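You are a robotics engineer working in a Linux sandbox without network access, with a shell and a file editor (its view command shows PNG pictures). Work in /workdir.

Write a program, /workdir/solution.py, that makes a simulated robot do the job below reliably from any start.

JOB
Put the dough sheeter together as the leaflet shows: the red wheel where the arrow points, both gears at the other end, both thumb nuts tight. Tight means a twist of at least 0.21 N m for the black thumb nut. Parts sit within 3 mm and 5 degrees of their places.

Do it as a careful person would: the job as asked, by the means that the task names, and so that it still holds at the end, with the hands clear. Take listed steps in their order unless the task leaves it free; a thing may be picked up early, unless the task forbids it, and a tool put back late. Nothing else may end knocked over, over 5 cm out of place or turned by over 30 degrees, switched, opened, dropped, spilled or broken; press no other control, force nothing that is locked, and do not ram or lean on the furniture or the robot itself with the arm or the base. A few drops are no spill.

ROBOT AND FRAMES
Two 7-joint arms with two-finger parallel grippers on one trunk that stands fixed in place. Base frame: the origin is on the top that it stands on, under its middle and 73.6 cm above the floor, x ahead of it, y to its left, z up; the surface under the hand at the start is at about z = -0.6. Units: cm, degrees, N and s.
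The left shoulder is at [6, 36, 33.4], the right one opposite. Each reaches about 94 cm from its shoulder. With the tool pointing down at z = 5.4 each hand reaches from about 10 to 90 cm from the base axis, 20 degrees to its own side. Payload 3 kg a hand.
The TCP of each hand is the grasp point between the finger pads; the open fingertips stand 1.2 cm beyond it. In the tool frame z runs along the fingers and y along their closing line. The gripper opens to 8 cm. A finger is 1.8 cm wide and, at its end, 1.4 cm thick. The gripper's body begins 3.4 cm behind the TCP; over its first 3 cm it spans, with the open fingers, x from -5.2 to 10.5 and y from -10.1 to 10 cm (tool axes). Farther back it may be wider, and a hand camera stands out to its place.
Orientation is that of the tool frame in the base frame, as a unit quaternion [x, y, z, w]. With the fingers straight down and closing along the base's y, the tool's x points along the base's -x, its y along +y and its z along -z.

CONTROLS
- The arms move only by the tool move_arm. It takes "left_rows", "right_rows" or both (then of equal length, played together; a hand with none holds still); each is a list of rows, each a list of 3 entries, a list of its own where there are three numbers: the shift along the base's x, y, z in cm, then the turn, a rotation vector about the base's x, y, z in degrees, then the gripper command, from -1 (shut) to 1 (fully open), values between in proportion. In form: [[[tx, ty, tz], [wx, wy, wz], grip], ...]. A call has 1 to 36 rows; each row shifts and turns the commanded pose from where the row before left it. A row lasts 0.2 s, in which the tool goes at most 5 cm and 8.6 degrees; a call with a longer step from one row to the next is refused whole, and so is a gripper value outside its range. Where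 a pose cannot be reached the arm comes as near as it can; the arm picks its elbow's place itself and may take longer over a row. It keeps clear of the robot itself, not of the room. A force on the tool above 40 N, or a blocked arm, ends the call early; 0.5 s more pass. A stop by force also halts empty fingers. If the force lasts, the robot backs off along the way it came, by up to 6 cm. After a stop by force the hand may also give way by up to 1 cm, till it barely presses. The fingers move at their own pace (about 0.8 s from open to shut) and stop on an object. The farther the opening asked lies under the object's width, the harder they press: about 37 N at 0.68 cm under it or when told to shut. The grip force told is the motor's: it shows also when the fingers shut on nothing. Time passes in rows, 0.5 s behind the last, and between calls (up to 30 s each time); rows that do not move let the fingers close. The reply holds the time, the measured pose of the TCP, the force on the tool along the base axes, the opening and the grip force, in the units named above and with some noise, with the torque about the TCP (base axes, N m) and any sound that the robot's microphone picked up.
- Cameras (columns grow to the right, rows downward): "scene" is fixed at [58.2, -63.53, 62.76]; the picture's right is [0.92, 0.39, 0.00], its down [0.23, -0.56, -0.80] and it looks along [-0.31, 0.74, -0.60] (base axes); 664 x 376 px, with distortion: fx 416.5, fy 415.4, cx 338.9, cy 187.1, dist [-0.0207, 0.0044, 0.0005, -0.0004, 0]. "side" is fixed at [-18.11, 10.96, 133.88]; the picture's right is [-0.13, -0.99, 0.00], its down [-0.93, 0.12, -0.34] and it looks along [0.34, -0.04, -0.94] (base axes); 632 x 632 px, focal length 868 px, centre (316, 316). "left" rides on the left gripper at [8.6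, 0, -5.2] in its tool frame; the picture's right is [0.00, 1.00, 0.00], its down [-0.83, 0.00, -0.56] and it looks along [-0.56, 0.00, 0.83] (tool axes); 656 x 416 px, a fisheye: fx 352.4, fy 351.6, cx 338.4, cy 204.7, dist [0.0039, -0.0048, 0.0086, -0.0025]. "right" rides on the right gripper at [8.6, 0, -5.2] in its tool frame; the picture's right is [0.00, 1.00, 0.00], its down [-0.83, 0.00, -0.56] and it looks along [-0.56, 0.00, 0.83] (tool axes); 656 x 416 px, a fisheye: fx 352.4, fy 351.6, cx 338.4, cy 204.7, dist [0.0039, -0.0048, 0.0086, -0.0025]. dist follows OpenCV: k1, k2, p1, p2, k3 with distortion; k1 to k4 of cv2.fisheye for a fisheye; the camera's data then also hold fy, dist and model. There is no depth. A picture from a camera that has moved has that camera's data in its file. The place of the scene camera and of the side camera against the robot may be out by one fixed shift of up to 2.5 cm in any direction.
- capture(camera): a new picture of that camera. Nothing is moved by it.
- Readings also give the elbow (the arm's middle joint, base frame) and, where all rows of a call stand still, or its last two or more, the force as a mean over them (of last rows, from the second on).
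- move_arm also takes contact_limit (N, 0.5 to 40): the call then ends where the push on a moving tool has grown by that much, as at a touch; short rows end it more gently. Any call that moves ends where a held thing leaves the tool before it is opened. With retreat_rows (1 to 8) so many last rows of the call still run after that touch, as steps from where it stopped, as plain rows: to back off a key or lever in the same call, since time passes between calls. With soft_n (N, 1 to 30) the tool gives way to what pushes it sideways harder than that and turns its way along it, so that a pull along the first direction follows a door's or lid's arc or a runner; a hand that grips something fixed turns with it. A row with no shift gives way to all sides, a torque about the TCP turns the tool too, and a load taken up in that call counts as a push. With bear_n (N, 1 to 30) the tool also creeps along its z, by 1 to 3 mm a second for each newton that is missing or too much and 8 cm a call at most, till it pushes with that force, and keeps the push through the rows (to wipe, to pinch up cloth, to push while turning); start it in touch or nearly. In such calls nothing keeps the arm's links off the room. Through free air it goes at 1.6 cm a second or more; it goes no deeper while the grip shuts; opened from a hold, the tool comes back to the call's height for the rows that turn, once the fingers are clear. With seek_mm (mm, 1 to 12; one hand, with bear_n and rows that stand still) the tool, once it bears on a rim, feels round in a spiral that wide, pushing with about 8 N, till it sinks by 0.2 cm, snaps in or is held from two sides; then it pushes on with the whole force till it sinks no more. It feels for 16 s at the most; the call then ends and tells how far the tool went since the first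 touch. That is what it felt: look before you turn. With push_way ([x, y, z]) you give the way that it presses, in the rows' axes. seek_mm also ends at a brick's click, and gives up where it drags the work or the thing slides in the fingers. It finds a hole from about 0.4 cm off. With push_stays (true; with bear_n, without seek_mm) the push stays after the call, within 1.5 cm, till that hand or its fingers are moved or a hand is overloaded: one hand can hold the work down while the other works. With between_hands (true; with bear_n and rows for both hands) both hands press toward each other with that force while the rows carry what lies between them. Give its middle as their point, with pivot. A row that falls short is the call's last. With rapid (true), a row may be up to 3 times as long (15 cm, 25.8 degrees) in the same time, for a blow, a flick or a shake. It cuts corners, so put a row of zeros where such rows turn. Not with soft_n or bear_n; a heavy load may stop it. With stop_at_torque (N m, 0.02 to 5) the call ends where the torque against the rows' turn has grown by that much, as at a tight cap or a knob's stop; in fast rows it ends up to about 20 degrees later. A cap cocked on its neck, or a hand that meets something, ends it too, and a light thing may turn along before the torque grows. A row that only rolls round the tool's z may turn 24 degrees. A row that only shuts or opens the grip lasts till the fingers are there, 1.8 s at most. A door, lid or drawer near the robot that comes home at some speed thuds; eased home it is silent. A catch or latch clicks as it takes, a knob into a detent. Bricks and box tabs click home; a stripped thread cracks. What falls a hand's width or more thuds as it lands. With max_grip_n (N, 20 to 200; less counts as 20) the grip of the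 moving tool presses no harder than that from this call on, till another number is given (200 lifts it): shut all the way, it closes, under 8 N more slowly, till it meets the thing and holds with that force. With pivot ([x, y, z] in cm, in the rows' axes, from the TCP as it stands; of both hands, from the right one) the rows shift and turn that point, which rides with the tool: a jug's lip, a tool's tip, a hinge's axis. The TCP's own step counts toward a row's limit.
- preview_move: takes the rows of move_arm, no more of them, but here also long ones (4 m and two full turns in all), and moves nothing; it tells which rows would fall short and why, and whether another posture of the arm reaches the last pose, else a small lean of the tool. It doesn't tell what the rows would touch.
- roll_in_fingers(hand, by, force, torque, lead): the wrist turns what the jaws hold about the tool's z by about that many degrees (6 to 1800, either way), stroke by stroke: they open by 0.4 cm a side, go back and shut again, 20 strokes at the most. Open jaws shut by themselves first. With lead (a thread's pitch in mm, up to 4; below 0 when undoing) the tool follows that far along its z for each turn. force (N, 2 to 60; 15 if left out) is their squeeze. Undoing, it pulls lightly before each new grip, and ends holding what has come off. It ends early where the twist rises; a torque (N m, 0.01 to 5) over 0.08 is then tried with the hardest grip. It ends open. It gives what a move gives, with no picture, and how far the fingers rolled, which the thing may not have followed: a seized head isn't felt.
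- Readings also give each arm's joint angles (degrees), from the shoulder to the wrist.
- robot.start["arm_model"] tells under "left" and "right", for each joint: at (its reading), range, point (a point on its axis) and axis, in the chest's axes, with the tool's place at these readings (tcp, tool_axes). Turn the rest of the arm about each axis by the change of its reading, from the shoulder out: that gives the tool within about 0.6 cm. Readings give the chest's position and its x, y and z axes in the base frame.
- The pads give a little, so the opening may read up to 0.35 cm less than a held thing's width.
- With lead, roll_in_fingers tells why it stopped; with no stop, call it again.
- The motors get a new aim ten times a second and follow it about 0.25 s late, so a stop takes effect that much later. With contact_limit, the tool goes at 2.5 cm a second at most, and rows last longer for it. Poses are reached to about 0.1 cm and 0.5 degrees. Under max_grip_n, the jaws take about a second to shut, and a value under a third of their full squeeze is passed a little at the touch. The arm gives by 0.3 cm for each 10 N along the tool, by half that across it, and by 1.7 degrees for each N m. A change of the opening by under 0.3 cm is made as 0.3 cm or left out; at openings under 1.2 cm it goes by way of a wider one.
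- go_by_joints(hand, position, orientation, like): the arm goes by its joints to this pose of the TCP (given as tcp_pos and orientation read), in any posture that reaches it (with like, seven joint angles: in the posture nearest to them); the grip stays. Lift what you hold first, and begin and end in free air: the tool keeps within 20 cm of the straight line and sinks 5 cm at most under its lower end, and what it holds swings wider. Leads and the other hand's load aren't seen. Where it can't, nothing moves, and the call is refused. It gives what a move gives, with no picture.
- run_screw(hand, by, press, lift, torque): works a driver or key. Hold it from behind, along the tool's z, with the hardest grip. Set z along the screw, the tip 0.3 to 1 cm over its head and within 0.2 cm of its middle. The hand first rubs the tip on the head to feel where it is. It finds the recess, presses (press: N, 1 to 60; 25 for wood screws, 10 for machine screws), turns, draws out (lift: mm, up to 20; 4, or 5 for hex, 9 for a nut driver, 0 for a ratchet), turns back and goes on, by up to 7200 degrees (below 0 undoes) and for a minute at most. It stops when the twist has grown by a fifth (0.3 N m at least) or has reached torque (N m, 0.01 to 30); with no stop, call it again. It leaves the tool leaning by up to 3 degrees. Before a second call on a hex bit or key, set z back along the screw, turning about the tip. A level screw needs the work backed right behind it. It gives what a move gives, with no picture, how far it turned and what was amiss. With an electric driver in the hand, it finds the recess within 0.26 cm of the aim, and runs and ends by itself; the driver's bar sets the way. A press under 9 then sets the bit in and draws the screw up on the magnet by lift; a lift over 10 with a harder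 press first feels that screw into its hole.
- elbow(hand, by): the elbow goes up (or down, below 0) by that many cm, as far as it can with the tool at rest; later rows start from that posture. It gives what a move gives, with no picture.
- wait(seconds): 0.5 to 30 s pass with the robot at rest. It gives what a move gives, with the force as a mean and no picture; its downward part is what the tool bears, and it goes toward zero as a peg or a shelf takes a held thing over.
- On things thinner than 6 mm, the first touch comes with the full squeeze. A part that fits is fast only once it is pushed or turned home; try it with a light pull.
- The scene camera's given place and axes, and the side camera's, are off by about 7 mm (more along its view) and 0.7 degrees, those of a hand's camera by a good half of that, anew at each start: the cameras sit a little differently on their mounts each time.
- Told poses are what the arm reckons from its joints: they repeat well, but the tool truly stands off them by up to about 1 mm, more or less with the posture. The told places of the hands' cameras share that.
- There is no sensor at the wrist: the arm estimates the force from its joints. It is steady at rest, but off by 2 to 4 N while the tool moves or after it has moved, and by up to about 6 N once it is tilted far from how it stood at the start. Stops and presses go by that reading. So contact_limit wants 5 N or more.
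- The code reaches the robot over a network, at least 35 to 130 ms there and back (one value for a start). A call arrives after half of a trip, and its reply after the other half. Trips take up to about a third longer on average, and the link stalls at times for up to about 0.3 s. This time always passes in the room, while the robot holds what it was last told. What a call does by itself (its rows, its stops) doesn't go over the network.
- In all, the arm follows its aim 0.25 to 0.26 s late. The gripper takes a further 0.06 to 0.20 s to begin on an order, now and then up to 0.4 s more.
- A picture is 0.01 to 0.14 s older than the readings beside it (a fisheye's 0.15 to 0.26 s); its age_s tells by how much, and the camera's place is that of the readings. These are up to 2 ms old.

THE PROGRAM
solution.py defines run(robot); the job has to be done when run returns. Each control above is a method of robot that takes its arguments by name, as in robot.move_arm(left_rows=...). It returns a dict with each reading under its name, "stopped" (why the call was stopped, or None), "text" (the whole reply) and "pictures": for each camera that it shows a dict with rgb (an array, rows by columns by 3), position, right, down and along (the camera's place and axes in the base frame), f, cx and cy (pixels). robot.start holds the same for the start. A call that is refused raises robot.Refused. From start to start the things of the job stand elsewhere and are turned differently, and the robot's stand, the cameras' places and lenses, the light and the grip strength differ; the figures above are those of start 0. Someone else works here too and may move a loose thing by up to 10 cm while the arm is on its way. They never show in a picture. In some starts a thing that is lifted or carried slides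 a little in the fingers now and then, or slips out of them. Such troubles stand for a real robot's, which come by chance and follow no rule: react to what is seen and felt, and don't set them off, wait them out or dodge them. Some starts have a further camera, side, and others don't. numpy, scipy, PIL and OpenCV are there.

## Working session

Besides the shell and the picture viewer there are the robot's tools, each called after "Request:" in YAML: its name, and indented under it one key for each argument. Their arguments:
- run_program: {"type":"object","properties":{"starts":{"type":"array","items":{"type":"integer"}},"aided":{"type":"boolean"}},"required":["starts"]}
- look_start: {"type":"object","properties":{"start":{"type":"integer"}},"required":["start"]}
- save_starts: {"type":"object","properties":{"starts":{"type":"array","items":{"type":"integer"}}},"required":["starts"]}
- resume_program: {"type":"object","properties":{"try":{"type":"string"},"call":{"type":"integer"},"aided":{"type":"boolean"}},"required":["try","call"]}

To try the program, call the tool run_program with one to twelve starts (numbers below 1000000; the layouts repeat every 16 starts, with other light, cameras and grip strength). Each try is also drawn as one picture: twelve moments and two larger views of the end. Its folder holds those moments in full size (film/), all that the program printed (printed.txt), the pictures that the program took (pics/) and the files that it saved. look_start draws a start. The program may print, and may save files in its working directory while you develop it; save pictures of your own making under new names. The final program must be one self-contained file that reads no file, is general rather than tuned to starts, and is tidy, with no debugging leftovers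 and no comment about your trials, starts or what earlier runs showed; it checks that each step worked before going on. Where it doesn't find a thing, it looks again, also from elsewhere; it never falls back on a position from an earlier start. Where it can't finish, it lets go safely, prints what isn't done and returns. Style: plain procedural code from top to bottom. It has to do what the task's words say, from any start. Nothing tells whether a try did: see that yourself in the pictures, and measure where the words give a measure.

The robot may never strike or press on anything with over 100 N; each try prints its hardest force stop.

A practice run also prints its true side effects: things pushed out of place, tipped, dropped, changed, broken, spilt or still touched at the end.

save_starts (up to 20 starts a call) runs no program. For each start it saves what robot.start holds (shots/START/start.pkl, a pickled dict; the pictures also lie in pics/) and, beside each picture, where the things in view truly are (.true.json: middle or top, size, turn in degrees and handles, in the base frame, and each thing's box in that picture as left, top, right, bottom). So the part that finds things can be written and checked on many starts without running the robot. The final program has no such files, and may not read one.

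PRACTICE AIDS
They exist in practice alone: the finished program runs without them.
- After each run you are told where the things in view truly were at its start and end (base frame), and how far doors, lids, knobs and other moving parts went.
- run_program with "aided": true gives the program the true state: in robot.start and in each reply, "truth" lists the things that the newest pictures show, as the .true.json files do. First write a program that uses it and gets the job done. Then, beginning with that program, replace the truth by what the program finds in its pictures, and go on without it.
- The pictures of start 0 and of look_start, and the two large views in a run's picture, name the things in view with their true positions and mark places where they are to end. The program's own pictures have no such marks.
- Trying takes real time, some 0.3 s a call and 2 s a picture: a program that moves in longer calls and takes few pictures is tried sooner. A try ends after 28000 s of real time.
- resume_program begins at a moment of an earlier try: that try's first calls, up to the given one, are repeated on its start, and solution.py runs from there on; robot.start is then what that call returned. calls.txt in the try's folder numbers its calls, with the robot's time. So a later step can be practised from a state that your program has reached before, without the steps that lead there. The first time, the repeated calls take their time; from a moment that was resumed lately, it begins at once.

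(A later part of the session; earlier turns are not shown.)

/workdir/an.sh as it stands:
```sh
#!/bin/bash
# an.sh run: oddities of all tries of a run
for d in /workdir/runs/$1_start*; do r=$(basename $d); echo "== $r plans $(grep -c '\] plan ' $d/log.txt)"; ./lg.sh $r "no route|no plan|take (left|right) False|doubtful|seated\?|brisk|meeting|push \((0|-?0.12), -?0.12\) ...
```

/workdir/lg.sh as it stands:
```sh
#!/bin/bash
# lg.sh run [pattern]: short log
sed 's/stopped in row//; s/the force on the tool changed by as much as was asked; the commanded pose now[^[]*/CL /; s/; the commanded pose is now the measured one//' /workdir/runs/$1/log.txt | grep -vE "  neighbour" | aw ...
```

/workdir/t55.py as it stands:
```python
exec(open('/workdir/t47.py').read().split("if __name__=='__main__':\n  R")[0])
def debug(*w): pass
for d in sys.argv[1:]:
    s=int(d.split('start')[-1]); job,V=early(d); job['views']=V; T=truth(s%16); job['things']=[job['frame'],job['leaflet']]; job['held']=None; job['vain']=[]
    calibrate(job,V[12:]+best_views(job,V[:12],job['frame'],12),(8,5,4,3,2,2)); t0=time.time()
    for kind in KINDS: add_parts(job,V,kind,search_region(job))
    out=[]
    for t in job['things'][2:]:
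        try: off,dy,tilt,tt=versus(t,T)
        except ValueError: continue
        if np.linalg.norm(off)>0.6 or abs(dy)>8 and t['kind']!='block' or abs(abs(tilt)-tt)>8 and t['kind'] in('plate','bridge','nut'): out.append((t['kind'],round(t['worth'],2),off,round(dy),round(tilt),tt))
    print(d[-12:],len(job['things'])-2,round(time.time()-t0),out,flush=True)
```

```bash
cd /workdir && export OMP_NUM_THREADS=1 && grep -n "pixel_rays" dev.py t47.py off.py | head; cat >> dbg.py <<'EOF'


def pixel_rays(lens, pixels):
    flat = (np.asarray(pixels, float) - lens['centre']) / lens['f']
    spread = np.maximum(np.linalg.norm(flat, axis=-1), 1e-9)
    angle, k = spread, lens['dist']
    for _ in range(4):
        square = angle * angle
        angle = spread / (1 + square * (k[0] + square * (k[1] + square * (k[2] + square * k[3]))))
    return np.concatenate([flat * (np.sin(angle) / spread)[..., None], np.cos(angle)[..., None]], -1)
EOF
./build.sh; head -12 off.py; (timeout 500 python3 t55.py runs/033_start33 runs/033_start46 runs/033_start39 &  timeout 500 python3 kin.py runs/033_start41/c01.pkl; wait)
```

```text
built 2737
"""Offline helpers: exec all of src, load saved views."""
import glob,os,sys,time,pickle
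exec(''.join(open(f).read() for f in sorted(glob.glob('/workdir/src/*.py'))))
np.set_printoptions(precision=2,suppress=True,linewidth=200)
from tr import truth
def debug(*w): print(*w)
def keep_view(job,view,p): view['name']='x'
def load_view(f):
    small,hand,mount,opening,clock,joints=pickle.load(open(f,'rb')); p=dict(small); p['rgb']=cv2.imdecode(p['rgb'],1)
    v=make_view(p,hand,mount,opening); v['name']=os.path.basename(f)[:-4]; v['told']=mount; v['joints']=joints; v['clock']=clock; return v
def load_run(d): return [load_view(f) for f in sorted(glob.glob(d+'/v*.pkl'))]
def survey(s): return load_run('/workdir/runs/%03d_start%d'%(7 if s<12 else 8,s))
/033_start33 11 20 []
runs/033_start41/c01.pkl OK 24s plans 11 noroute 0 [] laid []
/033_start46 11 20 []
/033_start39 11 20 []
```

Request:
run_program:
  starts: [47,48,49,50,51,52,53,54,55,56]

```text
start 47: the program ran to its end; ended at 1462 s after 641 calls; force stops 0; side effects: none; picture: runs/034_start47/film.png
truly, at the start (base frame, cm): wheel roller middle [35.2, -28.5, 4.5], turned -65.0 degrees; plain roller middle [42.7, -22.6, 4.5], turned -65.0 degrees; brass block middle [29.6, 49.9, 0.8], turned -13.0 degrees; brass block middle [35.0, 2.1, 1.4], turned -25.0 degrees; brass block middle [19.7, 15.8, 0.6], turned -153.0 degrees; brass block middle [46.6, 5.2, 0.6], turned 75.0 degrees; green bridge middle [32.7, 27.3, 2.3], turned -107.0 degrees; white feed plate middle [52.4, 38.9, 0.7], turned 160.0 degrees; white feed plate middle [13.2, -12.3, 0.7], turned 77.0 degrees; black thumb nut middle [37.7, 43.1, 1.1], turned 52.0 degrees; black thumb nut middle [26.7, 32.5, 1.1], turned 77.0 degrees; leaflet middle [60.7, 6.6, 12.2], turned -88.0 degrees; sheeter parts board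 middle [29.0, 36.3, 0.3], turned -103.0 degrees
truly, at the end (base frame, cm): wheel roller middle [32.9, 4.2, 5.2], turned -88.0 degrees; plain roller middle [32.9, 6.4, 9.5], turned -88.0 degrees; brass block middle [32.6, 13.2, 11.7], turned -88.0 degrees; brass block middle [33.1, -1.8, 11.7], turned -88.0 degrees; brass block middle [32.7, 13.2, 7.3], turned 92.0 degrees; brass block middle [33.1, -1.8, 7.3], turned -88.0 degrees; green bridge middle [32.9, 5.7, 14.4], turned 92.0 degrees; white feed plate middle [39.1, 5.9, 7.8], turned 92.0 degrees; white feed plate middle [26.6, 5.5, 7.8], turned -88.0 degrees; black thumb nut middle [35.3, -1.8, 14.6], turned 95.0 degrees; black thumb nut middle [30.5, 13.1, 14.6], turned -137.0 degrees
The block slipped out of the fingers; looking for it.
The dough sheeter is put together.

start 48: the program ran to its end; ended at 2105 s after 964 calls; force stops 0; side effects: none; picture: runs/034_start48/film.png
truly, at the start (base frame, cm): wheel roller middle [13.4, -9.2, 2.4], turned 93.0 degrees; plain roller middle [33.8, -24.1, 4.4], turned -96.0 degrees; brass block middle [41.0, 18.8, 1.6], turned 91.0 degrees; brass block middle [27.7, 6.9, 1.3], turned -144.0 degrees; brass block middle [18.6, 8.8, 0.5], turned 43.0 degrees; brass block middle [35.3, -3.7, 1.3], turned 33.0 degrees; green bridge middle [39.4, 32.2, 2.7], turned 90.0 degrees; white feed plate middle [46.4, -2.6, 0.6], turned 83.0 degrees; white feed plate middle [44.2, -19.1, 0.6], turned -78.0 degrees; black thumb nut middle [3.6, 21.1, 0.2], turned 140.0 degrees; black thumb nut middle [28.9, 19.2, 1.2], turned -11.0 degrees; leaflet middle [60.9, -2.7, 12.3], turned -91.0 degrees; sheeter parts board middle [33.7, 29.1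, 0.4], turned -82.0 degrees; roller rest middle [29.2, -24.3, 2.0], turned -96.0 degrees
truly, at the end (base frame, cm): wheel roller middle [33.1, -1.0, 5.0], turned -91.0 degrees; plain roller middle [33.1, 1.1, 9.2], turned -91.0 degrees; brass block middle [32.9, -6.9, 7.1], turned 89.0 degrees; brass block middle [32.9, -6.9, 11.3], turned -91.0 degrees; brass block middle [33.2, 7.7, 7.1], turned -91.0 degrees; brass block middle [33.2, 7.7, 11.3], turned -91.0 degrees; green bridge middle [33.0, 0.5, 13.9], turned 89.0 degrees; white feed plate middle [27.0, 0.5, 7.5], turned 89.0 degrees; white feed plate middle [39.1, 0.3, 7.5], turned 89.0 degrees; black thumb nut middle [35.0, -6.9, 14.1], turned -61.0 degrees; black thumb nut middle [31.1, 7.7, 14.1], turned -152.0 degrees
The block slipped out of the fingers; looking for it.
The block slipped out of the fingers; looking for it.
The block slipped out of the fingers; looking for it.
The nut slipped out of the fingers; looking for it.
The nut slipped out of the fingers; looking for it.
The dough sheeter is put together.

start 49: the program ran to its end; ended at 1379 s after 648 calls; force stops 0; side effects: none; picture: runs/034_start49/film.png
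truly, at the start (base frame, cm): wheel roller middle [27.0, -20.5, 2.8], turned 173.0 degrees; plain roller middle [29.5, -40.4, 4.7], turned -120.0 degrees; brass block middle [38.8, 31.6, 2.0], turned -149.0 degrees; brass block middle [24.7, 19.0, 2.0], turned -36.0 degrees; brass block middle [17.1, -5.7, 1.0], turned 6.0 degrees; brass block middle [14.2, 3.9, 1.0], turned -116.0 degrees; green bridge middle [35.4, 19.0, 3.0], turned 62.0 degrees; white feed plate middle [58.3, 20.7, 1.1], turned 78.0 degrees; white feed plate middle [43.2, -36.3, 1.1], turned -124.0 degrees; black thumb nut middle [28.6, 26.3, 1.6], turned 77.0 degrees; black thumb nut middle [49.4, -0.1, 0.7], turned 170.0 degrees; leaflet middle [62.7, -11.5, 13.4], turned -92.0 degrees
truly, at the end (base frame, cm): wheel roller middle [35.4, -10.0, 5.2], turned -93.0 degrees; plain roller middle [35.6, -8.0, 9.2], turned -93.0 degrees; brass block middle [35.1, -15.5, 11.2], turned 87.0 degrees; brass block middle [35.9, -1.7, 11.2], turned -93.0 degrees; brass block middle [35.1, -15.5, 7.2], turned 87.0 degrees; brass block middle [35.8, -1.8, 7.2], turned -93.0 degrees; green bridge middle [35.5, -8.7, 13.7], turned -94.0 degrees; white feed plate middle [41.2, -8.9, 7.6], turned -93.0 degrees; white feed plate middle [29.8, -8.3, 7.6], turned -93.0 degrees; black thumb nut middle [37.1, -15.6, 13.8], turned -12.0 degrees; black thumb nut middle [33.9, -1.7, 13.8], turned 113.0 degrees
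The plate slipped out of the fingers; looking for it.
The dough sheeter is put together.

start 50: the program ran to its end; ended at 1469 s after 639 calls; force stops 0; side effects: none; picture: runs/034_start50/film.png
truly, at the start (base frame, cm): wheel roller middle [22.1, -14.5, 3.0], turned -13.0 degrees; plain roller middle [30.1, -32.9, 4.5], turned -68.0 degrees; brass block middle [36.6, 6.8, 0.7], turned -147.0 degrees; brass block middle [22.5, 4.6, 0.7], turned 124.0 degrees; brass block middle [22.8, -0.2, 0.7], turned 0.0 degrees; brass block middle [37.6, -2.3, 1.5], turned -106.0 degrees; green bridge middle [14.9, 7.6, 1.0], turned 88.0 degrees; white feed plate middle [56.3, 20.8, 0.8], turned 134.0 degrees; white feed plate middle [53.9, -38.7, 0.8], turned 17.0 degrees; black thumb nut middle [46.7, 20.5, 0.4], turned 154.0 degrees; black thumb nut middle [46.8, 7.6, 0.4], turned -91.0 degrees; leaflet middle [63.1, -6.5, 13.0], turned -90.0 degrees; roller rest middle [26.2, -35.2, 2.1], turned -68.0 degrees
truly, at the end (base frame, cm): wheel roller middle [35.2, -7.9, 5.1], turned -90.0 degrees; plain roller middle [35.3, -5.8, 9.2], turned -90.0 degrees; brass block middle [35.2, 0.7, 11.3], turned 90.0 degrees; brass block middle [35.3, -13.7, 7.2], turned 90.0 degrees; brass block middle [35.2, 0.7, 7.2], turned -90.0 degrees; brass block middle [35.3, -13.7, 11.3], turned 90.0 degrees; green bridge middle [35.3, -6.4, 13.9], turned 90.0 degrees; white feed plate middle [29.3, -6.5, 7.6], turned -90.0 degrees; white feed plate middle [41.2, -6.5, 7.6], turned -90.0 degrees; black thumb nut middle [37.3, -13.6, 14.0], turned -48.0 degrees; black thumb nut middle [33.2, 0.7, 14.0], turned -119.0 degrees
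The dough sheeter is put together.

start 51: the program ran to its end; ended at 1234 s after 574 calls; force stops 0; side effects: none; picture: runs/034_start51/film.png
truly, at the start (base frame, cm): wheel roller middle [17.8, -2.8, 2.7], turned 122.0 degrees; plain roller middle [33.5, -28.6, 4.6], turned -106.0 degrees; brass block middle [16.0, 26.2, 0.8], turned -115.0 degrees; brass block middle [6.8, 15.2, 0.8], turned 108.0 degrees; brass block middle [39.9, 28.2, 1.7], turned 139.0 degrees; brass block middle [28.8, 48.0, 0.8], turned 49.0 degrees; green bridge middle [40.6, 16.5, 2.0], turned -180.0 degrees; white feed plate middle [54.1, 29.1, 0.9], turned 108.0 degrees; white feed plate middle [47.8, -27.5, 0.9], turned -37.0 degrees; black thumb nut middle [35.9, 38.2, 1.4], turned 156.0 degrees; black thumb nut middle [29.9, 30.4, 1.4], turned -41.0 degrees; leaflet middle [62.6, 1.2, 12.4], turned -90.0 degrees; sheeter parts board middle [32.3, 27.9, 0.5], turned -92.0 degrees
truly, at the end (base frame, cm): wheel roller middle [34.8, -0.3, 5.2], turned -90.0 degrees; plain roller middle [34.8, 1.9, 9.5], turned -90.0 degrees; brass block middle [34.7, 8.5, 11.6], turned -90.0 degrees; brass block middle [34.7, -6.2, 7.4], turned 90.0 degrees; brass block middle [34.7, 8.5, 7.4], turned 91.0 degrees; brass block middle [34.7, -6.2, 11.6], turned 90.0 degrees; green bridge middle [34.7, 1.2, 14.3], turned 90.0 degrees; white feed plate middle [40.8, 1.1, 7.8], turned 90.0 degrees; white feed plate middle [28.6, 1.2, 7.8], turned -90.0 degrees; black thumb nut middle [36.8, -6.1, 14.4], turned -176.0 degrees; black thumb nut middle [32.6, 8.5, 14.4], turned -30.0 degrees
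The dough sheeter is put together.

start 52: the program ran to its end; ended at 1909 s after 883 calls; force stops 0; side effects: none; picture: runs/034_start52/film.png
truly, at the start (base frame, cm): wheel roller middle [32.7, -41.1, 2.2], turned 149.0 degrees; plain roller middle [36.7, -24.9, 4.2], turned -58.0 degrees; brass block middle [29.1, 6.5, 1.2], turned 15.0 degrees; brass block middle [15.1, 3.0, 0.4], turned 5.0 degrees; brass block middle [45.8, 12.1, 0.4], turned -26.0 degrees; brass block middle [35.6, -0.7, 1.2], turned 168.0 degrees; green bridge middle [37.6, 25.2, 2.4], turned -85.0 degrees; white feed plate middle [47.6, 27.6, 0.5], turned 98.0 degrees; white feed plate middle [59.4, -29.9, 0.5], turned -42.0 degrees; black thumb nut middle [12.3, 24.7, 0.1], turned 15.0 degrees; black thumb nut middle [19.2, -8.8, 0.1], turned -115.0 degrees; leaflet middle [63.0, 0.7, 12.2], turned -84.0 degrees; roller rest middle [33.2, -27.9, 1.8], turned -58.0 degrees
truly, at the end (base frame, cm): wheel roller middle [36.1, -2.9, 4.7], turned -85.0 degrees; plain roller middle [36.0, -0.9, 8.9], turned -85.0 degrees; brass block middle [35.4, 5.6, 10.9], turned 94.0 degrees; brass block middle [36.6, -8.7, 6.8], turned 95.0 degrees; brass block middle [35.4, 5.6, 6.8], turned 95.0 degrees; brass block middle [36.6, -8.6, 10.9], turned -85.0 degrees; green bridge middle [36.1, -1.4, 13.5], turned -85.0 degrees; white feed plate middle [30.1, -2.1, 7.2], turned 94.0 degrees; white feed plate middle [41.9, -1.0, 7.2], turned 95.0 degrees; black thumb nut middle [38.6, -8.5, 13.7], turned 140.0 degrees; black thumb nut middle [33.4, 5.4, 13.7], turned 103.0 degrees
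The block slipped out of the fingers; looking for it.
The block slipped out of the fingers; looking for it.
The block slipped out of the fingers; looking for it.
The dough sheeter is put together.

start 53: the program ran to its end; ended at 1338 s after 675 calls; force stops 0; side effects: none; picture: runs/034_start53/film.png
truly, at the start (base frame, cm): wheel roller middle [19.2, -17.0, 2.7], turned 71.0 degrees; plain roller middle [35.1, -23.0, 4.6], turned -103.0 degrees; brass block middle [19.2, 10.0, 1.0], turned -1.0 degrees; brass block middle [19.4, 30.7, 1.9], turned 114.0 degrees; brass block middle [19.1, 3.6, 1.0], turned 46.0 degrees; brass block middle [32.7, 22.2, 1.4], turned -34.0 degrees; green bridge middle [35.1, 35.6, 3.0], turned -85.0 degrees; white feed plate middle [55.5, 35.3, 1.1], turned -148.0 degrees; white feed plate middle [50.2, -22.7, 1.1], turned 36.0 degrees; black thumb nut middle [20.3, 36.3, 1.6], turned 118.0 degrees; black thumb nut middle [26.0, 18.8, 0.6], turned 152.0 degrees; leaflet middle [61.0, 7.9, 12.8], turned -84.0 degrees; sheeter parts board middle [28.4, 35.0, 0.8], turned -85.0 degrees; roller rest middle [30.7, -22.7, 2.3], turned -103.0 degrees
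truly, at the end (base frame, cm): wheel roller middle [35.7, 4.4, 5.1], turned -86.0 degrees; plain roller middle [35.6, 6.4, 9.1], turned -86.0 degrees; brass block middle [35.1, 12.6, 11.1], turned -86.0 degrees; brass block middle [36.1, -1.1, 11.1], turned 93.0 degrees; brass block middle [36.1, -1.1, 7.1], turned -86.0 degrees; brass block middle [35.2, 12.6, 7.1], turned -86.0 degrees; green bridge middle [35.7, 5.7, 13.6], turned -86.0 degrees; white feed plate middle [41.3, 6.2, 7.5], turned 94.0 degrees; white feed plate middle [30.0, 5.3, 7.5], turned 94.0 degrees; black thumb nut middle [38.0, -0.9, 13.7], turned -114.0 degrees; black thumb nut middle [33.2, 12.4, 13.7], turned 76.0 degrees
The dough sheeter is put together.

start 54: the program ran to its end; ended at 1385 s after 590 calls; force stops 0; side effects: none; picture: runs/034_start54/film.png
truly, at the start (base frame, cm): wheel roller middle [11.9, -12.0, 2.3], turned 85.0 degrees; plain roller middle [34.5, -17.2, 4.3], turned -96.0 degrees; brass block middle [17.3, 9.5, 0.3], turned 107.0 degrees; brass block middle [26.1, 50.3, 0.3], turned 43.0 degrees; brass block middle [33.6, 50.5, 0.3], turned 88.0 degrees; brass block middle [23.5, 38.8, 0.3], turned -156.0 degrees; green bridge middle [46.4, 24.4, 2.1], turned 65.0 degrees; white feed plate middle [67.1, 35.2, 0.4], turned 77.0 degrees; white feed plate middle [44.5, -5.7, 0.4], turned 33.0 degrees; black thumb nut middle [36.4, 43.3, 0.9], turned -114.0 degrees; black thumb nut middle [33.9, 31.9, 0.9], turned -179.0 degrees; leaflet middle [64.0, 6.3, 11.7], turned -96.0 degrees; sheeter parts board middle [37.5, 32.8, 0.0], turned -92.0 degrees
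truly, at the end (base frame, cm): wheel roller middle [36.2, 7.6, 4.9], turned -96.0 degrees; plain roller middle [36.4, 9.8, 9.3], turned -96.0 degrees; brass block middle [37.0, 16.6, 7.1], turned 84.0 degrees; brass block middle [35.5, 1.5, 11.5], turned 84.0 degrees; brass block middle [37.1, 16.6, 11.5], turned 84.0 degrees; brass block middle [35.5, 1.5, 7.1], turned -96.0 degrees; green bridge middle [36.3, 9.0, 14.3], turned 84.0 degrees; white feed plate middle [42.6, 8.4, 7.6], turned -96.0 degrees; white feed plate middle [30.1, 9.7, 7.6], turned -96.0 degrees; black thumb nut middle [37.7, 1.3, 14.4], turned -175.0 degrees; black thumb nut middle [34.9, 16.8, 14.4], turned -156.0 degrees
The dough sheeter is put together.

start 55: the program ran to its end; ended at 1557 s after 704 calls; force stops 0; side effects: none; picture: runs/034_start55/film.png
truly, at the start (base frame, cm): wheel roller middle [18.1, -8.5, 2.6], turned 177.0 degrees; plain roller middle [38.7, -17.3, 4.5], turned -63.0 degrees; brass block middle [6.6, 19.9, 0.8], turned -138.0 degrees; brass block middle [43.3, 9.1, 0.8], turned -110.0 degrees; brass block middle [36.3, 33.7, 1.9], turned 145.0 degrees; brass block middle [21.9, 33.3, 1.9], turned 53.0 degrees; green bridge middle [48.1, 39.5, 1.1], turned 174.0 degrees; white feed plate middle [13.8, 8.3, 0.9], turned -104.0 degrees; white feed plate middle [44.7, 0.1, 0.9], turned -77.0 degrees; black thumb nut middle [28.5, 40.8, 1.6], turned -23.0 degrees; black thumb nut middle [28.5, 27.4, 1.6], turned 121.0 degrees; leaflet middle [58.2, 14.6, 13.1], turned -85.0 degrees; sheeter parts board middle [27.2, 31.1, 0.7], turned -80.0 degrees
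truly, at the end (base frame, cm): wheel roller middle [31.6, 1.8, 5.1], turned -85.0 degrees; plain roller middle [31.4, 3.8, 9.2], turned -85.0 degrees; brass block middle [32.0, -3.8, 7.1], turned -85.0 degrees; brass block middle [32.0, -3.8, 11.2], turned -85.0 degrees; brass block middle [30.8, 10.2, 7.1], turned -85.0 degrees; brass block middle [30.7, 10.1, 11.2], turned 95.0 degrees; green bridge middle [31.4, 3.1, 13.7], turned 95.0 degrees; white feed plate middle [25.6, 2.6, 7.5], turned 96.0 degrees; white feed plate middle [37.2, 3.7, 7.5], turned -85.0 degrees; black thumb nut middle [34.0, -3.6, 13.9], turned 50.0 degrees; black thumb nut middle [28.8, 9.9, 13.9], turned -141.0 degrees
The block slipped out of the fingers; looking for it.
The block slipped out of the fingers; looking for it.
The plate slipped out of the fingers; looking for it.
The dough sheeter is put together.

start 56: the program ran to its end; ended at 1472 s after 669 calls; force stops 0; side effects: none; picture: runs/034_start56/film.png
truly, at the start (base frame, cm): wheel roller middle [10.2, -12.3, 2.3], turned 77.0 degrees; plain roller middle [31.2, -25.8, 4.3], turned -101.0 degrees; brass block middle [47.1, 40.8, 0.7], turned 73.0 degrees; brass block middle [20.6, -1.0, 0.4], turned 62.0 degrees; brass block middle [11.6, 19.2, 0.4], turned 72.0 degrees; brass block middle [26.3, -10.5, 0.4], turned 74.0 degrees; green bridge middle [39.0, 26.6, 2.4], turned 79.0 degrees; white feed plate middle [54.7, 30.6, 0.5], turned -156.0 degrees; white feed plate middle [43.2, -14.3, 0.5], turned 94.0 degrees; black thumb nut middle [17.2, 29.9, 0.0], turned -146.0 degrees; black thumb nut middle [31.5, 21.5, 0.6], turned 79.0 degrees; leaflet middle [60.1, 1.2, 11.8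], turned -96.0 degrees; sheeter parts board middle [34.2, 34.2, 0.2], turned -95.0 degrees
truly, at the end (base frame, cm): wheel roller middle [32.2, 2.5, 4.9], turned -96.0 degrees; plain roller middle [32.4, 4.7, 9.2], turned -96.0 degrees; brass block middle [31.6, -3.4, 11.3], turned -95.0 degrees; brass block middle [33.0, 11.3, 7.0], turned -96.0 degrees; brass block middle [33.0, 11.3, 11.3], turned 85.0 degrees; brass block middle [31.6, -3.4, 7.0], turned -95.0 degrees; green bridge middle [32.3, 4.0, 14.0], turned 84.0 degrees; white feed plate middle [38.4, 3.4, 7.5], turned 85.0 degrees; white feed plate middle [26.2, 4.5, 7.5], turned 84.0 degrees; black thumb nut middle [33.7, -3.6, 14.1], turned -116.0 degrees; black thumb nut middle [31.0, 11.5, 14.1], turned -79.0 degrees
The plate slipped out of the fingers; looking for it.
The dough sheeter is put together.
```

```bash
cd /workdir && ./an.sh 034 200 25; ls runs/034_start47 | grep -v pkl
```

```text
== 034_start47 plans 13
[ 343   69] seat doubtful 0.22
[ 723   89]   ! <genexpr> hop left stopped (left hand): the held thing left the tool [44.03 18.44 15.86] off [10.88 20.3  -4.51] 167.0 F [0.8, 0.4, -0.4] w 0.0
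[1244  101]   ! hop glide left short [ 15.93 -17.81  15.14] off [ 0.1   0.18 -0.12] 3.3 F [2.2, 2.0, -0.4] w 3.95
== 034_start48 plans 22
[ 549  132] seat doubtful 0.3
[ 615  148] seat doubtful 0.23
[ 628  150]   ! hop hop right stopped (right hand): the held thing left the tool [45.86 12.66 10.23] off [-0.31 -0.5   0.45] 10.6 F [-1.4, -0.7, -0.7] w 0.0
[ 741  160] take left False [-0.09  0.01  2.96]
[ 800  175] seat doubtful 0.27
[ 815  178]   ! creep glide left  11 (left hand): the held thing left the tool [53.29 30.22  4.58] off [-0.03 -0.01  1.41] 0.3 F [0.8, 0.5, -0.5] w 0.0
[1073  197]   ! <genexpr> hop left stopped (left hand): the held thing left the tool [55.37 31.13  9.49] off [-0.95 -0.44 -0.29] 4.1 F [-0.1, 1.4, 1.0] w 0.0
[1292  210] seat doubtful 0.33
[1443  211] brisk [0.32, -0.19, 0.17] [0.2, -1.0, -0.3]
[1478  214]   ! <genexpr> hop right stopped (right hand): the held thing left the tool [16.15 16.    9.16] off [-1.82  1.12  0.02] 0.5 F [0.7, 0.1, -0.4] w 0.0
[1528  219]   ! hop hop right stopped (right hand): the held thing left the tool [25.4   3.01 21.77] off [-2.    0.53 -2.06] 8.5 F [1.3, -0.3, 1.4] w 0.0
[1574  224] meeting [array([ 23.02,  -4.05,   0.  , 138.49, 106.11,  73.74, -46.98]), array([  8.92,  -8.62,   0.  , 143.85,  95.91,  83.7 ,  34.37])] [0.1  0.01 1.66] [ 0.01 -0.01 -1.  ] 2.8640780571
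== 034_start49 plans 14
[ 747   62] seat doubtful 0.26
[1180   66] brisk [-0.18, -0.08, -0.05] [0.8, 2.3, 0.2]
[1244   70]   ! rise glide left  10 (left hand): the held thing left the tool [59.34 25.58  9.73] off [-0.03 -0.03 -0.03] 0.1 F [-1.8, 2.6, -1.6] w 0.0
== 034_start50 plans 13
[ 358   75] seat doubtful 0.34
[ 521  104] seat doubtful 0.27
[1105  127] brisk [0.18, -0.14, 0.36] [-0.2, -3.6, 1.9]
== 034_start51 plans 11
[ 666   59] seat doubtful 0.21
[ 941   62] seat doubtful 0.24
[1118   63] brisk [-0.07, -0.14, 0.08] [0.7, 3.5, -0.3]
== 034_start52 plans 21
[ 451  113] seat doubtful 0.23
[ 513  120] seat doubtful 0.4
[ 642  127] seat doubtful 0.48
[ 685  131] take right False [-0.35 -0.02  2.93]
[ 766  135]   ! rise glide right  8 (right hand): the held thing left the tool [ 46.06 -17.21   7.71] off [-0.    0.01 -1.34] 0.2 F [0.3, 0.4, -0.7] w 0.0
[ 813  141] meeting [array([  4.45,  -2.6 ,  20.  , 124.75,  67.19,  70.66,   8.94]), array([ 13.97,  -5.56,   0.  , 122.62,  61.  ,  80.68, -82.45])] [0.03 0.62 1.19] [-0.02 -0.94 -0.34] 2.7399043199
[ 877  143]   ! rise glide right  5 (right hand): the held thing left the tool [17.98  0.68  5.91] off [-0.05  0.09 -4.67] 0.3 F [1.0, 0.2, -1.6] w 0.0
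[ 965  149]   ! rise glide right  6 (right hand): the held thing left the tool [18.07  8.58  5.92] off [-0.03  0.06 -4.56] 0.2 F [1.6, -2.0, -2.3] w 0.0
[1006  159] take right False [0.55 0.03 2.97]
[1100  187] meeting [array([ 22.44,  -2.52,   0.  , 130.92,  85.74,  73.21,  32.17]), array([  8.57,  -4.99,   0.  , 131.45,  77.22,  84.38,  82.91])] [-0.16  0.82  2.2 ] [-0.27 -0.52 -0.81] 2.7399043
[1705  205] seat doubtful 0.28
== 034_start53 plans 12
[ 563   54] push (0, 0.12) [0.04 0.02 1.68] [-0.4, 0.2, 2.2] [0.02, -0.2, 0.1] v080
[ 568   54] push (0, -0.12) [-0.06 -0.04  1.63] [0.3, 1.0, 4.1] [0.11, -0.04, 0.21] v081
[ 574   54] push (0.12, 0) [ 0.01 -0.13  1.54] [-0.9, 0.3, 2.8] [0.01, -0.18, -0.02] v082
[ 580   54] push (-0.12, 0) [-0.04  0.11  1.51] [0.0, 2.3, 3.4] [-0.22, -0.27, 0.18] v083
[ 585   54] seat doubtful 0.38
[ 715   60] seat doubtful 0.58
[1152   67] brisk [0.02, -0.1, 0.09] [-1.7, -3.1, 1.4]
== 034_start54 plans 13
== 034_start55 plans 17
[ 359   46]   ! rise glide left  7 (left hand): the held thing left the tool [43.33  9.21  7.34] off [-0.05 -0.   -2.01] 0.1 F [-3.5, 1.1, -0.5] w 0.0
[ 710   82]   ! <genexpr> hop right stopped (right hand): the held thing left the tool [38.75 10.36 15.01] off [ 6.9  14.11 -4.82] 124.2 F [-0.3, 2.1, 2.8] w 0.0
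[1336  100]   ! rise glide right  8 (right hand): the held thing left the tool [44.   -5.49  7.73] off [-0.05  0.02 -1.93] 0.3 F [-0.8, 0.0, -0.4] w 0.0
== 034_start56 plans 16
[1265  124]   ! rise glide right  4 (right hand): the held thing left the tool [ 42.16 -19.98   5.14] off [ 0.   -0.04 -4.11] 0.3 F [-1.2, -0.2, 1.2] w 0.0
calls.txt
film
film.png
log.txt
pics
printed.txt
solution.py
```

View /workdir/runs/034_start48/film.png

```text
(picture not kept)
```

```bash
cd /workdir && for d in runs/034_start*; do echo "== $d"; grep -E "twists|brisk|\] rolled" $d/log.txt | sed -e 's/ \+/ /g' | cut -c1-230; done
```

```text
== runs/034_start47
[ 945 97] rolled 720 720.0 None [0.02 0.01 1.53] 4.73 [ 46.6 15.3 16.9 127.3 -8. 38.4 61. ]
[ 991 97] rolled 720 720.0 None [-0.02 0.01 1.16] 4.73 [ 44.8 15.7 18.5 127.7 -7.6 37.2 60.3]
[1045 97] rolled 720 428.0 the twist at the wrist rose to the torque asked for [-0.02 0.01 1.1 ] 4.65 [ 22.9 19.9 40.4 126.8 -19.6 39.5 -72.4]
[1055 98] twists -0.04 [0.56 0.57 0.54]
[1152 100] rolled 720 720.0 None [0.04 0.09 1.33] 4.75 [ 16.1 6.3 35.3 141.6 -5.8 33.4 -149.5]
[1187 100] rolled 720 720.0 None [0.03 0.08 1.19] 4.73 [ 14.6 6.8 37.1 141.3 -8.8 33.8 -147.2]
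[1220 100] rolled 720 435.0 the twist at the wrist rose to the torque asked for [0.02 0.11 0.95] 4.69 [ 25.6 6.2 26. 141.8 -4.5 32.6 -3.2]
[1231 100] twists -0.07 [0.12 0.3 0.35 0.39 0.45 0.54]
== runs/034_start48
[1327 210] rolled 720 720.0 None [0.01 0. 1.39] 4.56 [ 42.1 9.9 17.6 136.4 -4.2 34.4 61.2]
[1367 211] rolled 720 720.0 None [0.1 0. 1.12] 4.56 [ 39.7 10.4 19.9 136.6 -5.6 33.6 62.2]
[1409 211] rolled 720 480.0 the twist at the wrist rose to the torque asked for [0.04 0.04 1.01] 4.61 [ 26.6 11.7 32.6 136.7 -10.8 33.3 -34.5]
[1442 211] twists -0.04 [0.39 0.29 0.33 0.33 0.28 0.25 0.18 0.25 0.18 0.13 0.06 0.16 0.29 0.31 0.27 0.37 0.25 0.16 0.26 0.2 0.12 0.25 0.29 0.21]
[1443 211] brisk [0.32, -0.19, 0.17] [0.2, -1.0, -0.3]
[1700 226] rolled 720 720.0 None [0.02 0.01 1.42] 4.56 [ 11.8 15.9 43.4 132.8 -18.4 37.8 -141.9]
[1740 226] rolled 720 720.0 None [ 0.1 -0.02 1.17] 4.56 [ 6.8 17.6 48. 133.1 -21.5 37. -140.7]
[1792 226] rolled 720 500.0 the twist at the wrist rose to the torque asked for [0.07 0.01 1.01] 4.5 [ 20.4 14.4 34.7 133.6 -13.6 35.2 -68.3]
[1801 227] twists 0.11 [0.24 0.45 0.45 0.53]
== runs/034_start49
[ 819 63] rolled 720 720.0 None [ 0.04 -0.01 1.17] 4.41 [ 31. 1.6 19.7 148.8 -0.7 29.2 60.3]
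[ 864 63] rolled 720 720.0 None [-0. -0.01 1.06] 4.38 [ 27.9 1.9 22.8 148.6 -0.3 29.3 59.4]
[ 899 63] rolled 704 213.0 the twist at the wrist rose to the torque asked for [0.04 0. 0.98] 4.32 [ 23.5 2.2 27.1 148.4 -2.1 29.6 -79.4]
[ 927 63] twists -0.12 [ 0.33 0.31 0.28 0.3 0.25 0.13 0.18 0.11 0. 0.14 0.12 0.15 -0.04 -0.04 0.25 0.33 0.39 0.46 0.37]
[1038 66] rolled 720 720.0 None [ 0.04 -0.04 1.34] 4.26 [ 17.2 -9.3 17.4 161.3 5.6 27.5 56.5]
[1103 66] rolled 720 411.0 None [ 0.01 -0.03 0.99] 6.45 [ 9.5 -8.9 25.7 160.9 7. 27.9 104.9]
[1146 66] rolled 720 492.0 the twist at the wrist rose to the torque asked for [ 0.06 -0.02 0.97] 4.23 [ 17.7 -8.5 16.8 161.2 5.1 27. 24.4]
[1179 66] twists -0.09 [ 0.23 0.02 0.05 0.18 0.06 -0.04 0.09 0.23 0.32 0.44 0.28 0.28 0.28 0.16 0.19 0.16 0.06 0.23 0.2 0.02 0.02 -0.15 0.14 0.29]
[1180 66] brisk [-0.18, -0.08, -0.05] [0.8, 2.3, 0.2]
== runs/034_start50
[ 969 127] rolled 720 720.0 None [-0.03 -0.04 1.51] 4.51 [ 24.5 1.2 27.7 148.2 0.2 30.1 -149.9]
[1012 127] rolled 720 720.0 None [-0.01 -0.05 1.18] 4.51 [ 23.1 1.8 29.1 148.1 -1.6 29.9 -149.1]
[1071 127] rolled 720 607.0 the twist at the wrist rose to the torque asked for [-0.02 -0.04 0.87] 4.53 [ 25.4 2.2 26.8 148.2 -1.6 29.3 -36.8]
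[1103 127] twists 0.06 [0.19 0.13 0.33 0.43 0.36 0.4 0.31 0.27 0.23 0.21 0.14 0.16 0.15 0.15 0.16 0.12 0.07 0.07 0.07 0.21 0.25 0.25 0.31 0.35]
[1105 127] brisk [0.18, -0.14, 0.36] [-0.2, -3.6, 1.9]
[1195 129] rolled 720 720.0 None [-0.04 -0. 1.68] 4.44 [ 16.9 26.8 42.1 118.7 -25.3 43.2 -134.4]
[1227 130] rolled 720 720.0 None [-0.01 -0.04 1.38] 4.44 [ 12.7 29.3 46.6 118.3 -30.1 44.2 -131.7]
[1270 130] rolled 720 604.0 the twist at the wrist rose to the torque asked for [-0.03 -0. 1.13] 4.55 [ 30.7 23.6 27.8 118.7 -16.6 41.5 -47.7]
[1278 130] twists 0.04 [0.28 0.4 0.37 0.47]
== runs/034_start51
[ 714 59] rolled 720 720.0 None [0.02 0.03 1.5 ] 4.51 [ 45. 10.9 13.8 133.8 -3.4 35.1 62. ]
[ 759 59] rolled 720 720.0 None [0.04 0.03 1.38] 4.51 [ 40.9 11.4 17.9 133.6 -5.2 35.4 63.4]
[ 829 59] rolled 720 676.0 None [ 0.04 -0.03 1.04] 4.51 [ 99.4 14.8 -39.6 133.2 15.6 36.5 118.7]
[ 851 59] rolled 569 1.0 the twist at the wrist rose to the torque asked for [ 0.05 -0.08 1.08] 4.51 [ 69.1 11.3 -9.9 133.8 3.4 35.1 -50.1]
[ 872 59] twists 0.03 [0.41 0.2 0.29 0.38 0.28 0.28 0.12 0.36 0.33 0.29 0.29 0.12 0. 0.3 0.41]
[ 990 62] rolled 720 720.0 None [0.05 0.06 1.4 ] 4.51 [ 26.2 -1.5 17.9 150.6 2.8 31.2 58.5]
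[1035 62] rolled 720 720.0 None [-0.02 0.08 1.29] 4.51 [ 22.9 -1.4 21.4 150.5 1.2 31.3 60.1]
[1087 62] rolled 720 573.0 the twist at the wrist rose to the torque asked for [-0. 0.03 1.2 ] 4.53 [ 23.8 -1.2 20.5 150.5 -0.4 31. -67.5]
[1117 63] twists 0.15 [0.32 0.25 0.21 0.17 0.14 0.15 0.03 0.14 0.13 0.1 0. 0.04 0.11 0.24 0.24 0.32 0.37 0.25 0.13 0.11 0.02 0.03 0.04 0.03]
[1118 63] brisk [-0.07, -0.14, 0.08] [0.7, 3.5, -0.3]
== runs/034_start52
[1282 196] rolled 720 720.0 None [0.07 0.02 1.31] 4.5 [ 38.6 -3. 9.6 154. 1.6 29.2 -158.8]
[1319 196] rolled 720 720.0 None [0.11 0. 1.15] 4.5 [ 33.6 -2.9 14.8 154.5 0.4 27.8 -158.2]
[1367 197] rolled 537 537.0 None [0.12 0.04 0.84] 4.55 [ 29.8 -2.2 18.4 154.2 2.7 28.1 -103.6]
[1378 197] twists 0.0 [0.21 0.31 0.47 0.57 0.54]
[1396 197] rolled 200 31.0 the twist at the wrist rose to the torque asked for [ 0.08 -0.13 1.06] 4.45 [ 27.8 -2.6 20.8 154.1 2.1 28.3 -49.8]
[1403 197] twists 0.0 [0.41 0.5 0.42]
[1573 203] rolled 720 720.0 None [ 0.03 -0.04 1.23] 4.42 [ 23.5 -0.5 16.8 151. -0.5 30. 61. ]
[1620 203] rolled 720 720.0 None [ 0.01 -0.02 1.03] 4.42 [ 20.9 -0.4 19.3 151.5 -0.1 28.7 61.6]
[1662 203] rolled 461 394.0 the twist at the wrist rose to the torque asked for [-0. 0. 0.79] 4.45 [ 21.1 0.1 19.1 151.4 0. 28.6 -61. ]
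[1674 203] twists 0.09 [0.36 0.44 0.33 0.47 0.29 0.4 ]
== runs/034_start53
[ 762 61] rolled 720 720.0 None [-0.07 -0.02 1.43] 4.37 [ 74.4 17.2 -13.6 125.7 6.3 38.2 23.4]
[ 808 61] rolled 720 720.0 None [-0.06 -0.04 1.05] 4.37 [ 59.6 16.9 1.1 126.2 -0.2 36.8 28.1]
[ 829 61] rolled 279 279.0 None [-0.02 -0.01 0.93] 4.37 [ 83.3 18.5 -22.3 126. 10.8 37.3 119. ]
[ 860 62] twists 0.09 [-0.08 -0.12 -0.09 -0.08 -0.08 -0.04 -0.05 -0.01 0.01 0.01 0.04 0.03 0.08 0.12 0.12 0.15 0.18 0.03 -0.12 -0.04 -0.1 0.06 0.05 -0.09]
[ 878 62] rolled 200 42.0 the twist at the wrist rose to the torque asked for [-0.09 -0.06 0.96] 4.32 [ 63.8 17. -3. 126.3 1.2 36.8 23.5]
[ 898 62] twists -0.04 [0.31 0.21 0.2 0.35 0.36 0.36 0.41 0.26 0.23 0.18 0.4 0.55]
[1042 66] rolled 720 720.0 None [ 0.03 -0.03 1.24] 4.29 [ 37.3 6. 10.1 142.6 -2.4 31.2 76.1]
[1089 67] rolled 720 720.0 None [ 0.02 -0.02 1.11] 4.29 [ 32.3 6.2 14.9 142.9 -3.1 30.4 76.2]
[1113 67] rolled 361 361.0 None [ 0.03 -0.02 0.91] 4.37 [ 31.6 6.6 15.6 142.6 -3.6 30.8 77.6]
[1151 67] twists 0.18 [ 0.02 -0.13 -0.04 0.01 -0.11 -0.08 -0.15 -0.17 -0.09 -0.18 -0.13 0.15 -0.07 0.18 0.06 0.25 0.17 0.02 0.23 0.32 0.08 0.28 0.36 0.31]
[1152 67] brisk [0.02, -0.1, 0.09] [-1.7, -3.1, 1.4]
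[1173 67] rolled 200 1.0 the twist at the wrist rose to the torque asked for [-0.04 0.01 1. ] 4.21 [ 16.7 7.4 30.2 142.3 -8. 31.6 -88.2]
[1185 67] twists 0.09 [0.22 0.36 0.39 0.4 0.29 0.35 0.39]
== runs/034_start54
[ 844 75] rolled 720 720.0 None [0. 0.1 1.5] 4.77 [ 63.5 22.6 -2.2 114.9 0.7 43.4 58.8]
[ 886 75] rolled 720 720.0 None [0. 0.04 1.27] 4.77 [ 64.8 22.6 -3.5 115.6 1.5 42.1 59. ]
[ 963 75] rolled 720 684.0 the twist at the wrist rose to the torque asked for [-0.06 0.03 1.16] 4.71 [ 66.3 22.4 -5. 116.3 2.3 41. -136.6]
[ 975 75] twists -0.04 [0.29 0.27 0.56 0.7 0.66]
[1084 78] rolled 720 720.0 None [0.03 0.02 1.53] 4.77 [-22.5 12.6 68.4 141.8 -21.1 36.1 -72.5]
[1123 78] rolled 720 720.0 None [-0.01 0.01 1.39] 4.77 [ -1.8 6.8 48.6 142.6 -9.6 33.6 -80.8]
[1164 78] rolled 720 607.0 the twist at the wrist rose to the torque asked for [0.02 0.02 1.18] 4.74 [ -0.9 7.1 47.6 142.7 -9.5 33.2 -98.2]
[1177 79] twists 0.23 [0.31 0.31 0.34 0.42 0.49 0.39]
== runs/034_start55
[ 983 93] rolled 720 720.0 None [-0. -0.03 1.5 ] 4.38 [ 48.5 10.7 14.8 135.3 -5.1 33.7 32.6]
[1032 93] rolled 720 720.0 None [-0. -0.02 1.17] 4.38 [ 41.2 12. 21.9 134.5 -7.3 35.2 34.3]
[1087 93] rolled 720 634.0 the twist at the wrist rose to the torque asked for [-0.03 0.02 0.94] 4.29 [ 27.9 13.7 34.9 135. -14.4 34. -44.6]
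[1094 93] twists 0.03 [0.38 0.54 0.54]
[1180 96] rolled 720 720.0 None [0.06 0.02 1.54] 4.42 [ 29.2 -1.2 20. 151.2 -0.1 29.7 59.4]
[1210 96] rolled 720 720.0 None [0.03 0.02 1.17] 4.42 [ 25.8 -0.5 23.4 150.9 -0.9 29.8 60. ]
[1251 96] rolled 720 651.0 the twist at the wrist rose to the torque asked for [0.02 0.02 0.91] 4.39 [ 25.2 -0.1 23.9 151.2 1. 28.9 -54.7]
[1260 96] twists 0.07 [0.27 0.14 0.55 0.48 0.43]
== runs/034_start56
[ 970 119] rolled 720 720.0 None [-0.03 -0. 1.3 ] 4.64 [ 51.4 13.9 10.8 130.3 -4.2 35.8 63.8]
[1023 119] rolled 720 720.0 None [-0.05 0.01 1.05] 4.52 [ 46.4 14.4 15.7 130.3 -7.1 35.5 66.4]
[1064 119] rolled 273 226.0 the twist at the wrist rose to the torque asked for [-0.05 0.01 0.94] 4.56 [ 27.8 17.2 34.1 129.6 -16. 37.1 -47.6]
[1075 119] twists 0.02 [0.29 0.47 0.38 0.8 ]
[1167 121] rolled 720 720.0 None [-0.05 0.05 1.29] 4.64 [ 28.3 -1.6 21.3 151.6 1.1 29.5 59.9]
[1204 121] rolled 720 720.0 None [-0.03 0.06 0.99] 4.52 [ 25.8 -0.8 23.9 151.1 -0.6 30. 61.9]
[1231 121] rolled 235 210.0 the twist at the wrist rose to the torque asked for [-0.05 0.05 0.96] 4.52 [ 26.3 -0.9 23.4 151.3 0.3 29.6 -68.1]
[1240 122] twists 0.02 [0.35 0.45 0.27 0.61 0.7 ]
```

```bash
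cd /workdir && for s in 48 52 55; do echo "== $s"; grep -E "\] plan |closed|lifted|left the tool|laid|\] seat v" runs/034_start$s/log.txt | grep -B5 "left the tool" | sed -e 's/ \+/ /g' | cut -c1-170; done
```

```text
== 48
[ 560 134] laid [35.31 0.37 1.28] [ 0.02 -0.04 0.03]
[ 586 147] plan block right shift -1.4 tilt 6 [-0.03 0.27 1.27] 6.9 9.0 0
[ 609 148] closed 2.26 2.6 [-0.4, -1.3, -0.3] 22.3
[ 614 148] lifted 2.26 [-0.5, -0.3, -1.6] [0.21, -0.13, 0.03]
[ 616 149] seat v052 0.25 [0.07 0.27 0.33] [-3.34 14.57 2.47]
[ 628 150] ! hop hop right stopped (right hand): the held thing left the tool; the commanded pose is now the measured one [45.86 12.66 10.23] off [-0.31 -0.5 0.45] 10.6 F
--
[ 732 160] plan block left exact 8.4 tilt 0 [0. 0. 0.85] 4.3 7.5 0
[ 775 175] plan block left shift -1.4 tilt 10 [-1.38 0.08 -0.32] 4.5 7.5 0
[ 795 175] closed 2.19 2.6 [2.1, 0.2, 1.9] 22.0
[ 799 175] lifted 2.18 [1.3, 0.3, -1.3] [0.03, 0.02, 0.06]
[ 801 176] seat v079 0.29 [ 0.64 -0.19 -0.98] [ 0.75 20.48 -0.23]
[ 815 178] ! creep glide left stopped in row 11 (left hand): the held thing left the tool; the commanded pose is now the measured one [53.29 30.22 4.58] off [-0.03 -0.01 
--
[1026 194] seat v115 0.54 [-0.01 0. -0.01] [ 0. -0.11 -0.02]
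[1054 197] plan block left shift 30.6 tilt 40 [-1.07 0. 0.9 ] 4.8 7.5 0
[1064 197] closed 2.8 2.8 [0.3, -1.2, 0.5] 21.4
[1068 197] lifted 2.8 [1.7, 0.2, -1.5] [-0.01, 0.17, 0.28]
[1068 197] seat v123 0.53 [ 0.13 0. -0.14] [ 0.65 0.14 -0.52]
[1073 197] ! <genexpr> hop left stopped (left hand): the held thing left the tool; the commanded pose is now the measured one [55.37 31.13 9.49] off [-0.95 -0.44 -0.29] 4
--
[1292 210] seat v170 0.62 [ 0.11 0.02 -0.82] [ 0.29 0.55 -0.01]
[1460 213] plan nut right shift 5.5 tilt 10 [-0.17 0. 1.08] 4.9 7.5 0
[1471 213] closed 2.94 2.86 [-1.0, -0.6, 0.6] 21.6
[1475 213] lifted 2.94 [-1.5, 0.5, -1.3] [0.09, -0.12, 0.12]
[1476 213] seat v180 0.72 [ 0.07 -0.01 -0.03] [-0.03 0.65 0.58]
[1478 214] ! <genexpr> hop right stopped (right hand): the held thing left the tool; the commanded pose is now the measured one [16.15 16. 9.16] off [-1.82 1.12 0.02] 0.5
[1504 217] plan nut right shift 44.8 tilt 0 [-0. 0. -0.9] 4.9 10.5 0
[1515 217] closed 2.93 2.86 [-0.8, -1.3, 0.4] 21.9
[1520 217] lifted 2.93 [-1.1, -0.4, -0.4] [0.06, -0.23, 0.07]
[1521 217] seat v189 0.52 [-0.03 -0.02 0. ] [ 1.31 -0.22 -0.02]
[1528 219] ! hop hop right stopped (right hand): the held thing left the tool; the commanded pose is now the measured one [25.4 3.01 21.77] off [-2. 0.53 -2.06] 8.5 F [1.
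== 52
[ 712 133] seat v074 0.6 [-0.06 0.09 0.14] [0.02 3.4 0.17]
[ 719 133] seat v075 0.6 [0. 0.01 0.01] [-0. 0.24 -0.09]
[ 725 133] seat v076 0.62 [ 0.01 0. -0. ] [-0.01 0.03 -0.05]
[ 754 135] plan block right exact 6.6 tilt 0 [0. 0. 1.15] 4.2 7.5 0
[ 763 135] closed 2.15 2.21 [0.8, -0.1, 2.2] 37.0
[ 766 135] ! rise glide right stopped in row 8 (right hand): the held thing left the tool; the commanded pose is now the measured one [ 46.06 -17.21 7.71] off [-0. 0.01 -
--
[ 818 141] seat v093 0.48 [-0.03 -0.01 0.03] [0.56 0.58 1.09]
[ 838 141] seat v096 0.62 [0.1 0.02 0.1 ] [ 0.24 -0.38 1.01]
[ 850 142] laid [18. 1. 0.54] [ 0.04 0. -0.07]
[ 863 143] plan block right exact 9.9 tilt 10 [-0. 0.2 1.13] 4.2 9.0 0
[ 874 143] closed 2.15 2.21 [0.8, 0.2, 1.1] 36.9
[ 877 143] ! rise glide right stopped in row 5 (right hand): the held thing left the tool; the commanded pose is now the measured one [17.98 0.68 5.91] off [-0.05 0.09 -4
--
[ 920 147] seat v109 0.53 [0.01 0.12 0.07] [ 1.4 2.64 -0.96]
[ 925 147] seat v110 0.55 [-0. 0.01 -0.01] [ 0.4 0. -0.04]
[ 930 147] seat v111 0.53 [ 0.01 -0.01 -0. ] [0.25 0.32 0.27]
[ 951 149] plan block right exact 6.1 tilt 0 [0. 0. 1.15] 4.2 9.0 0
[ 962 149] closed 2.15 2.21 [0.2, -1.1, 0.8] 36.6
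[ 965 149] ! rise glide right stopped in row 6 (right hand): the held thing left the tool; the commanded pose is now the measured one [18.07 8.58 5.92] off [-0.03 0.06 -4
== 55
[ 294 42] seat v033 0.53 [-0.02 0.06 0.1 ] [ 0.08 -0.01 0.28]
[ 299 42] seat v034 0.49 [-0.01 0.01 0.01] [ 0. 0.07 -0.02]
[ 306 43] seat v035 0.5 [ 0.01 -0. 0. ] [ 0. 0.05 -0.02]
[ 344 46] plan block left exact 11.8 tilt 10 [ 0. -0.15 0.84] 2.9 7.5 0
[ 356 46] closed 2.15 2.18 [-1.2, 1.1, 1.3] 40.3
[ 359 46] ! rise glide left stopped in row 7 (left hand): the held thing left the tool; the commanded pose is now the measured one [43.33 9.21 7.34] off [-0.05 -0. -2.01]
--
[ 666 80] seat v088 0.64 [-0.01 0. 0. ] [ 0.04 0. -0. ]
[ 691 82] plan block right exact 8.2 tilt 10 [ 0. -0.2 1.13] 3.4 7.5 0
[ 703 82] closed 2.15 2.18 [-0.6, 0.6, 1.3] 40.4
[ 707 82] lifted 2.15 [0.6, 1.0, -0.4] [-0.27, -0.04, 0.09]
[ 708 82] seat v096 0.66 [ 0.02 0.1 -0.06] [ 0.03 -0.27 -0.72]
[ 710 82] ! <genexpr> hop right stopped (right hand): the held thing left the tool; the commanded pose is now the measured one [38.75 10.36 15.01] off [ 6.9 14.11 -4.82] 
--
[1287 98] seat v158 0.66 [ 0.02 0.09 -0.1 ] [-0.3 0.19 -0.02]
[1292 98] seat v159 0.77 [-0.01 -0. 0.01] [0.25 0.06 0. ]
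[1299 98] seat v160 0.82 [ 0.01 -0.01 -0.01] [ 0.18 -0.31 0.02]
[1323 100] plan plate right exact 10.2 tilt 10 [ 5.22 -1.89 2.43] 2.5 7.5 0
[1332 100] closed 0.4 0.47 [-0.6, -0.2, -0.6] 39.7
[1336 100] ! rise glide right stopped in row 8 (right hand): the held thing left the tool; the commanded pose is now the measured one [44. -5.49 7.73] off [-0.05 0.02 -1.
```

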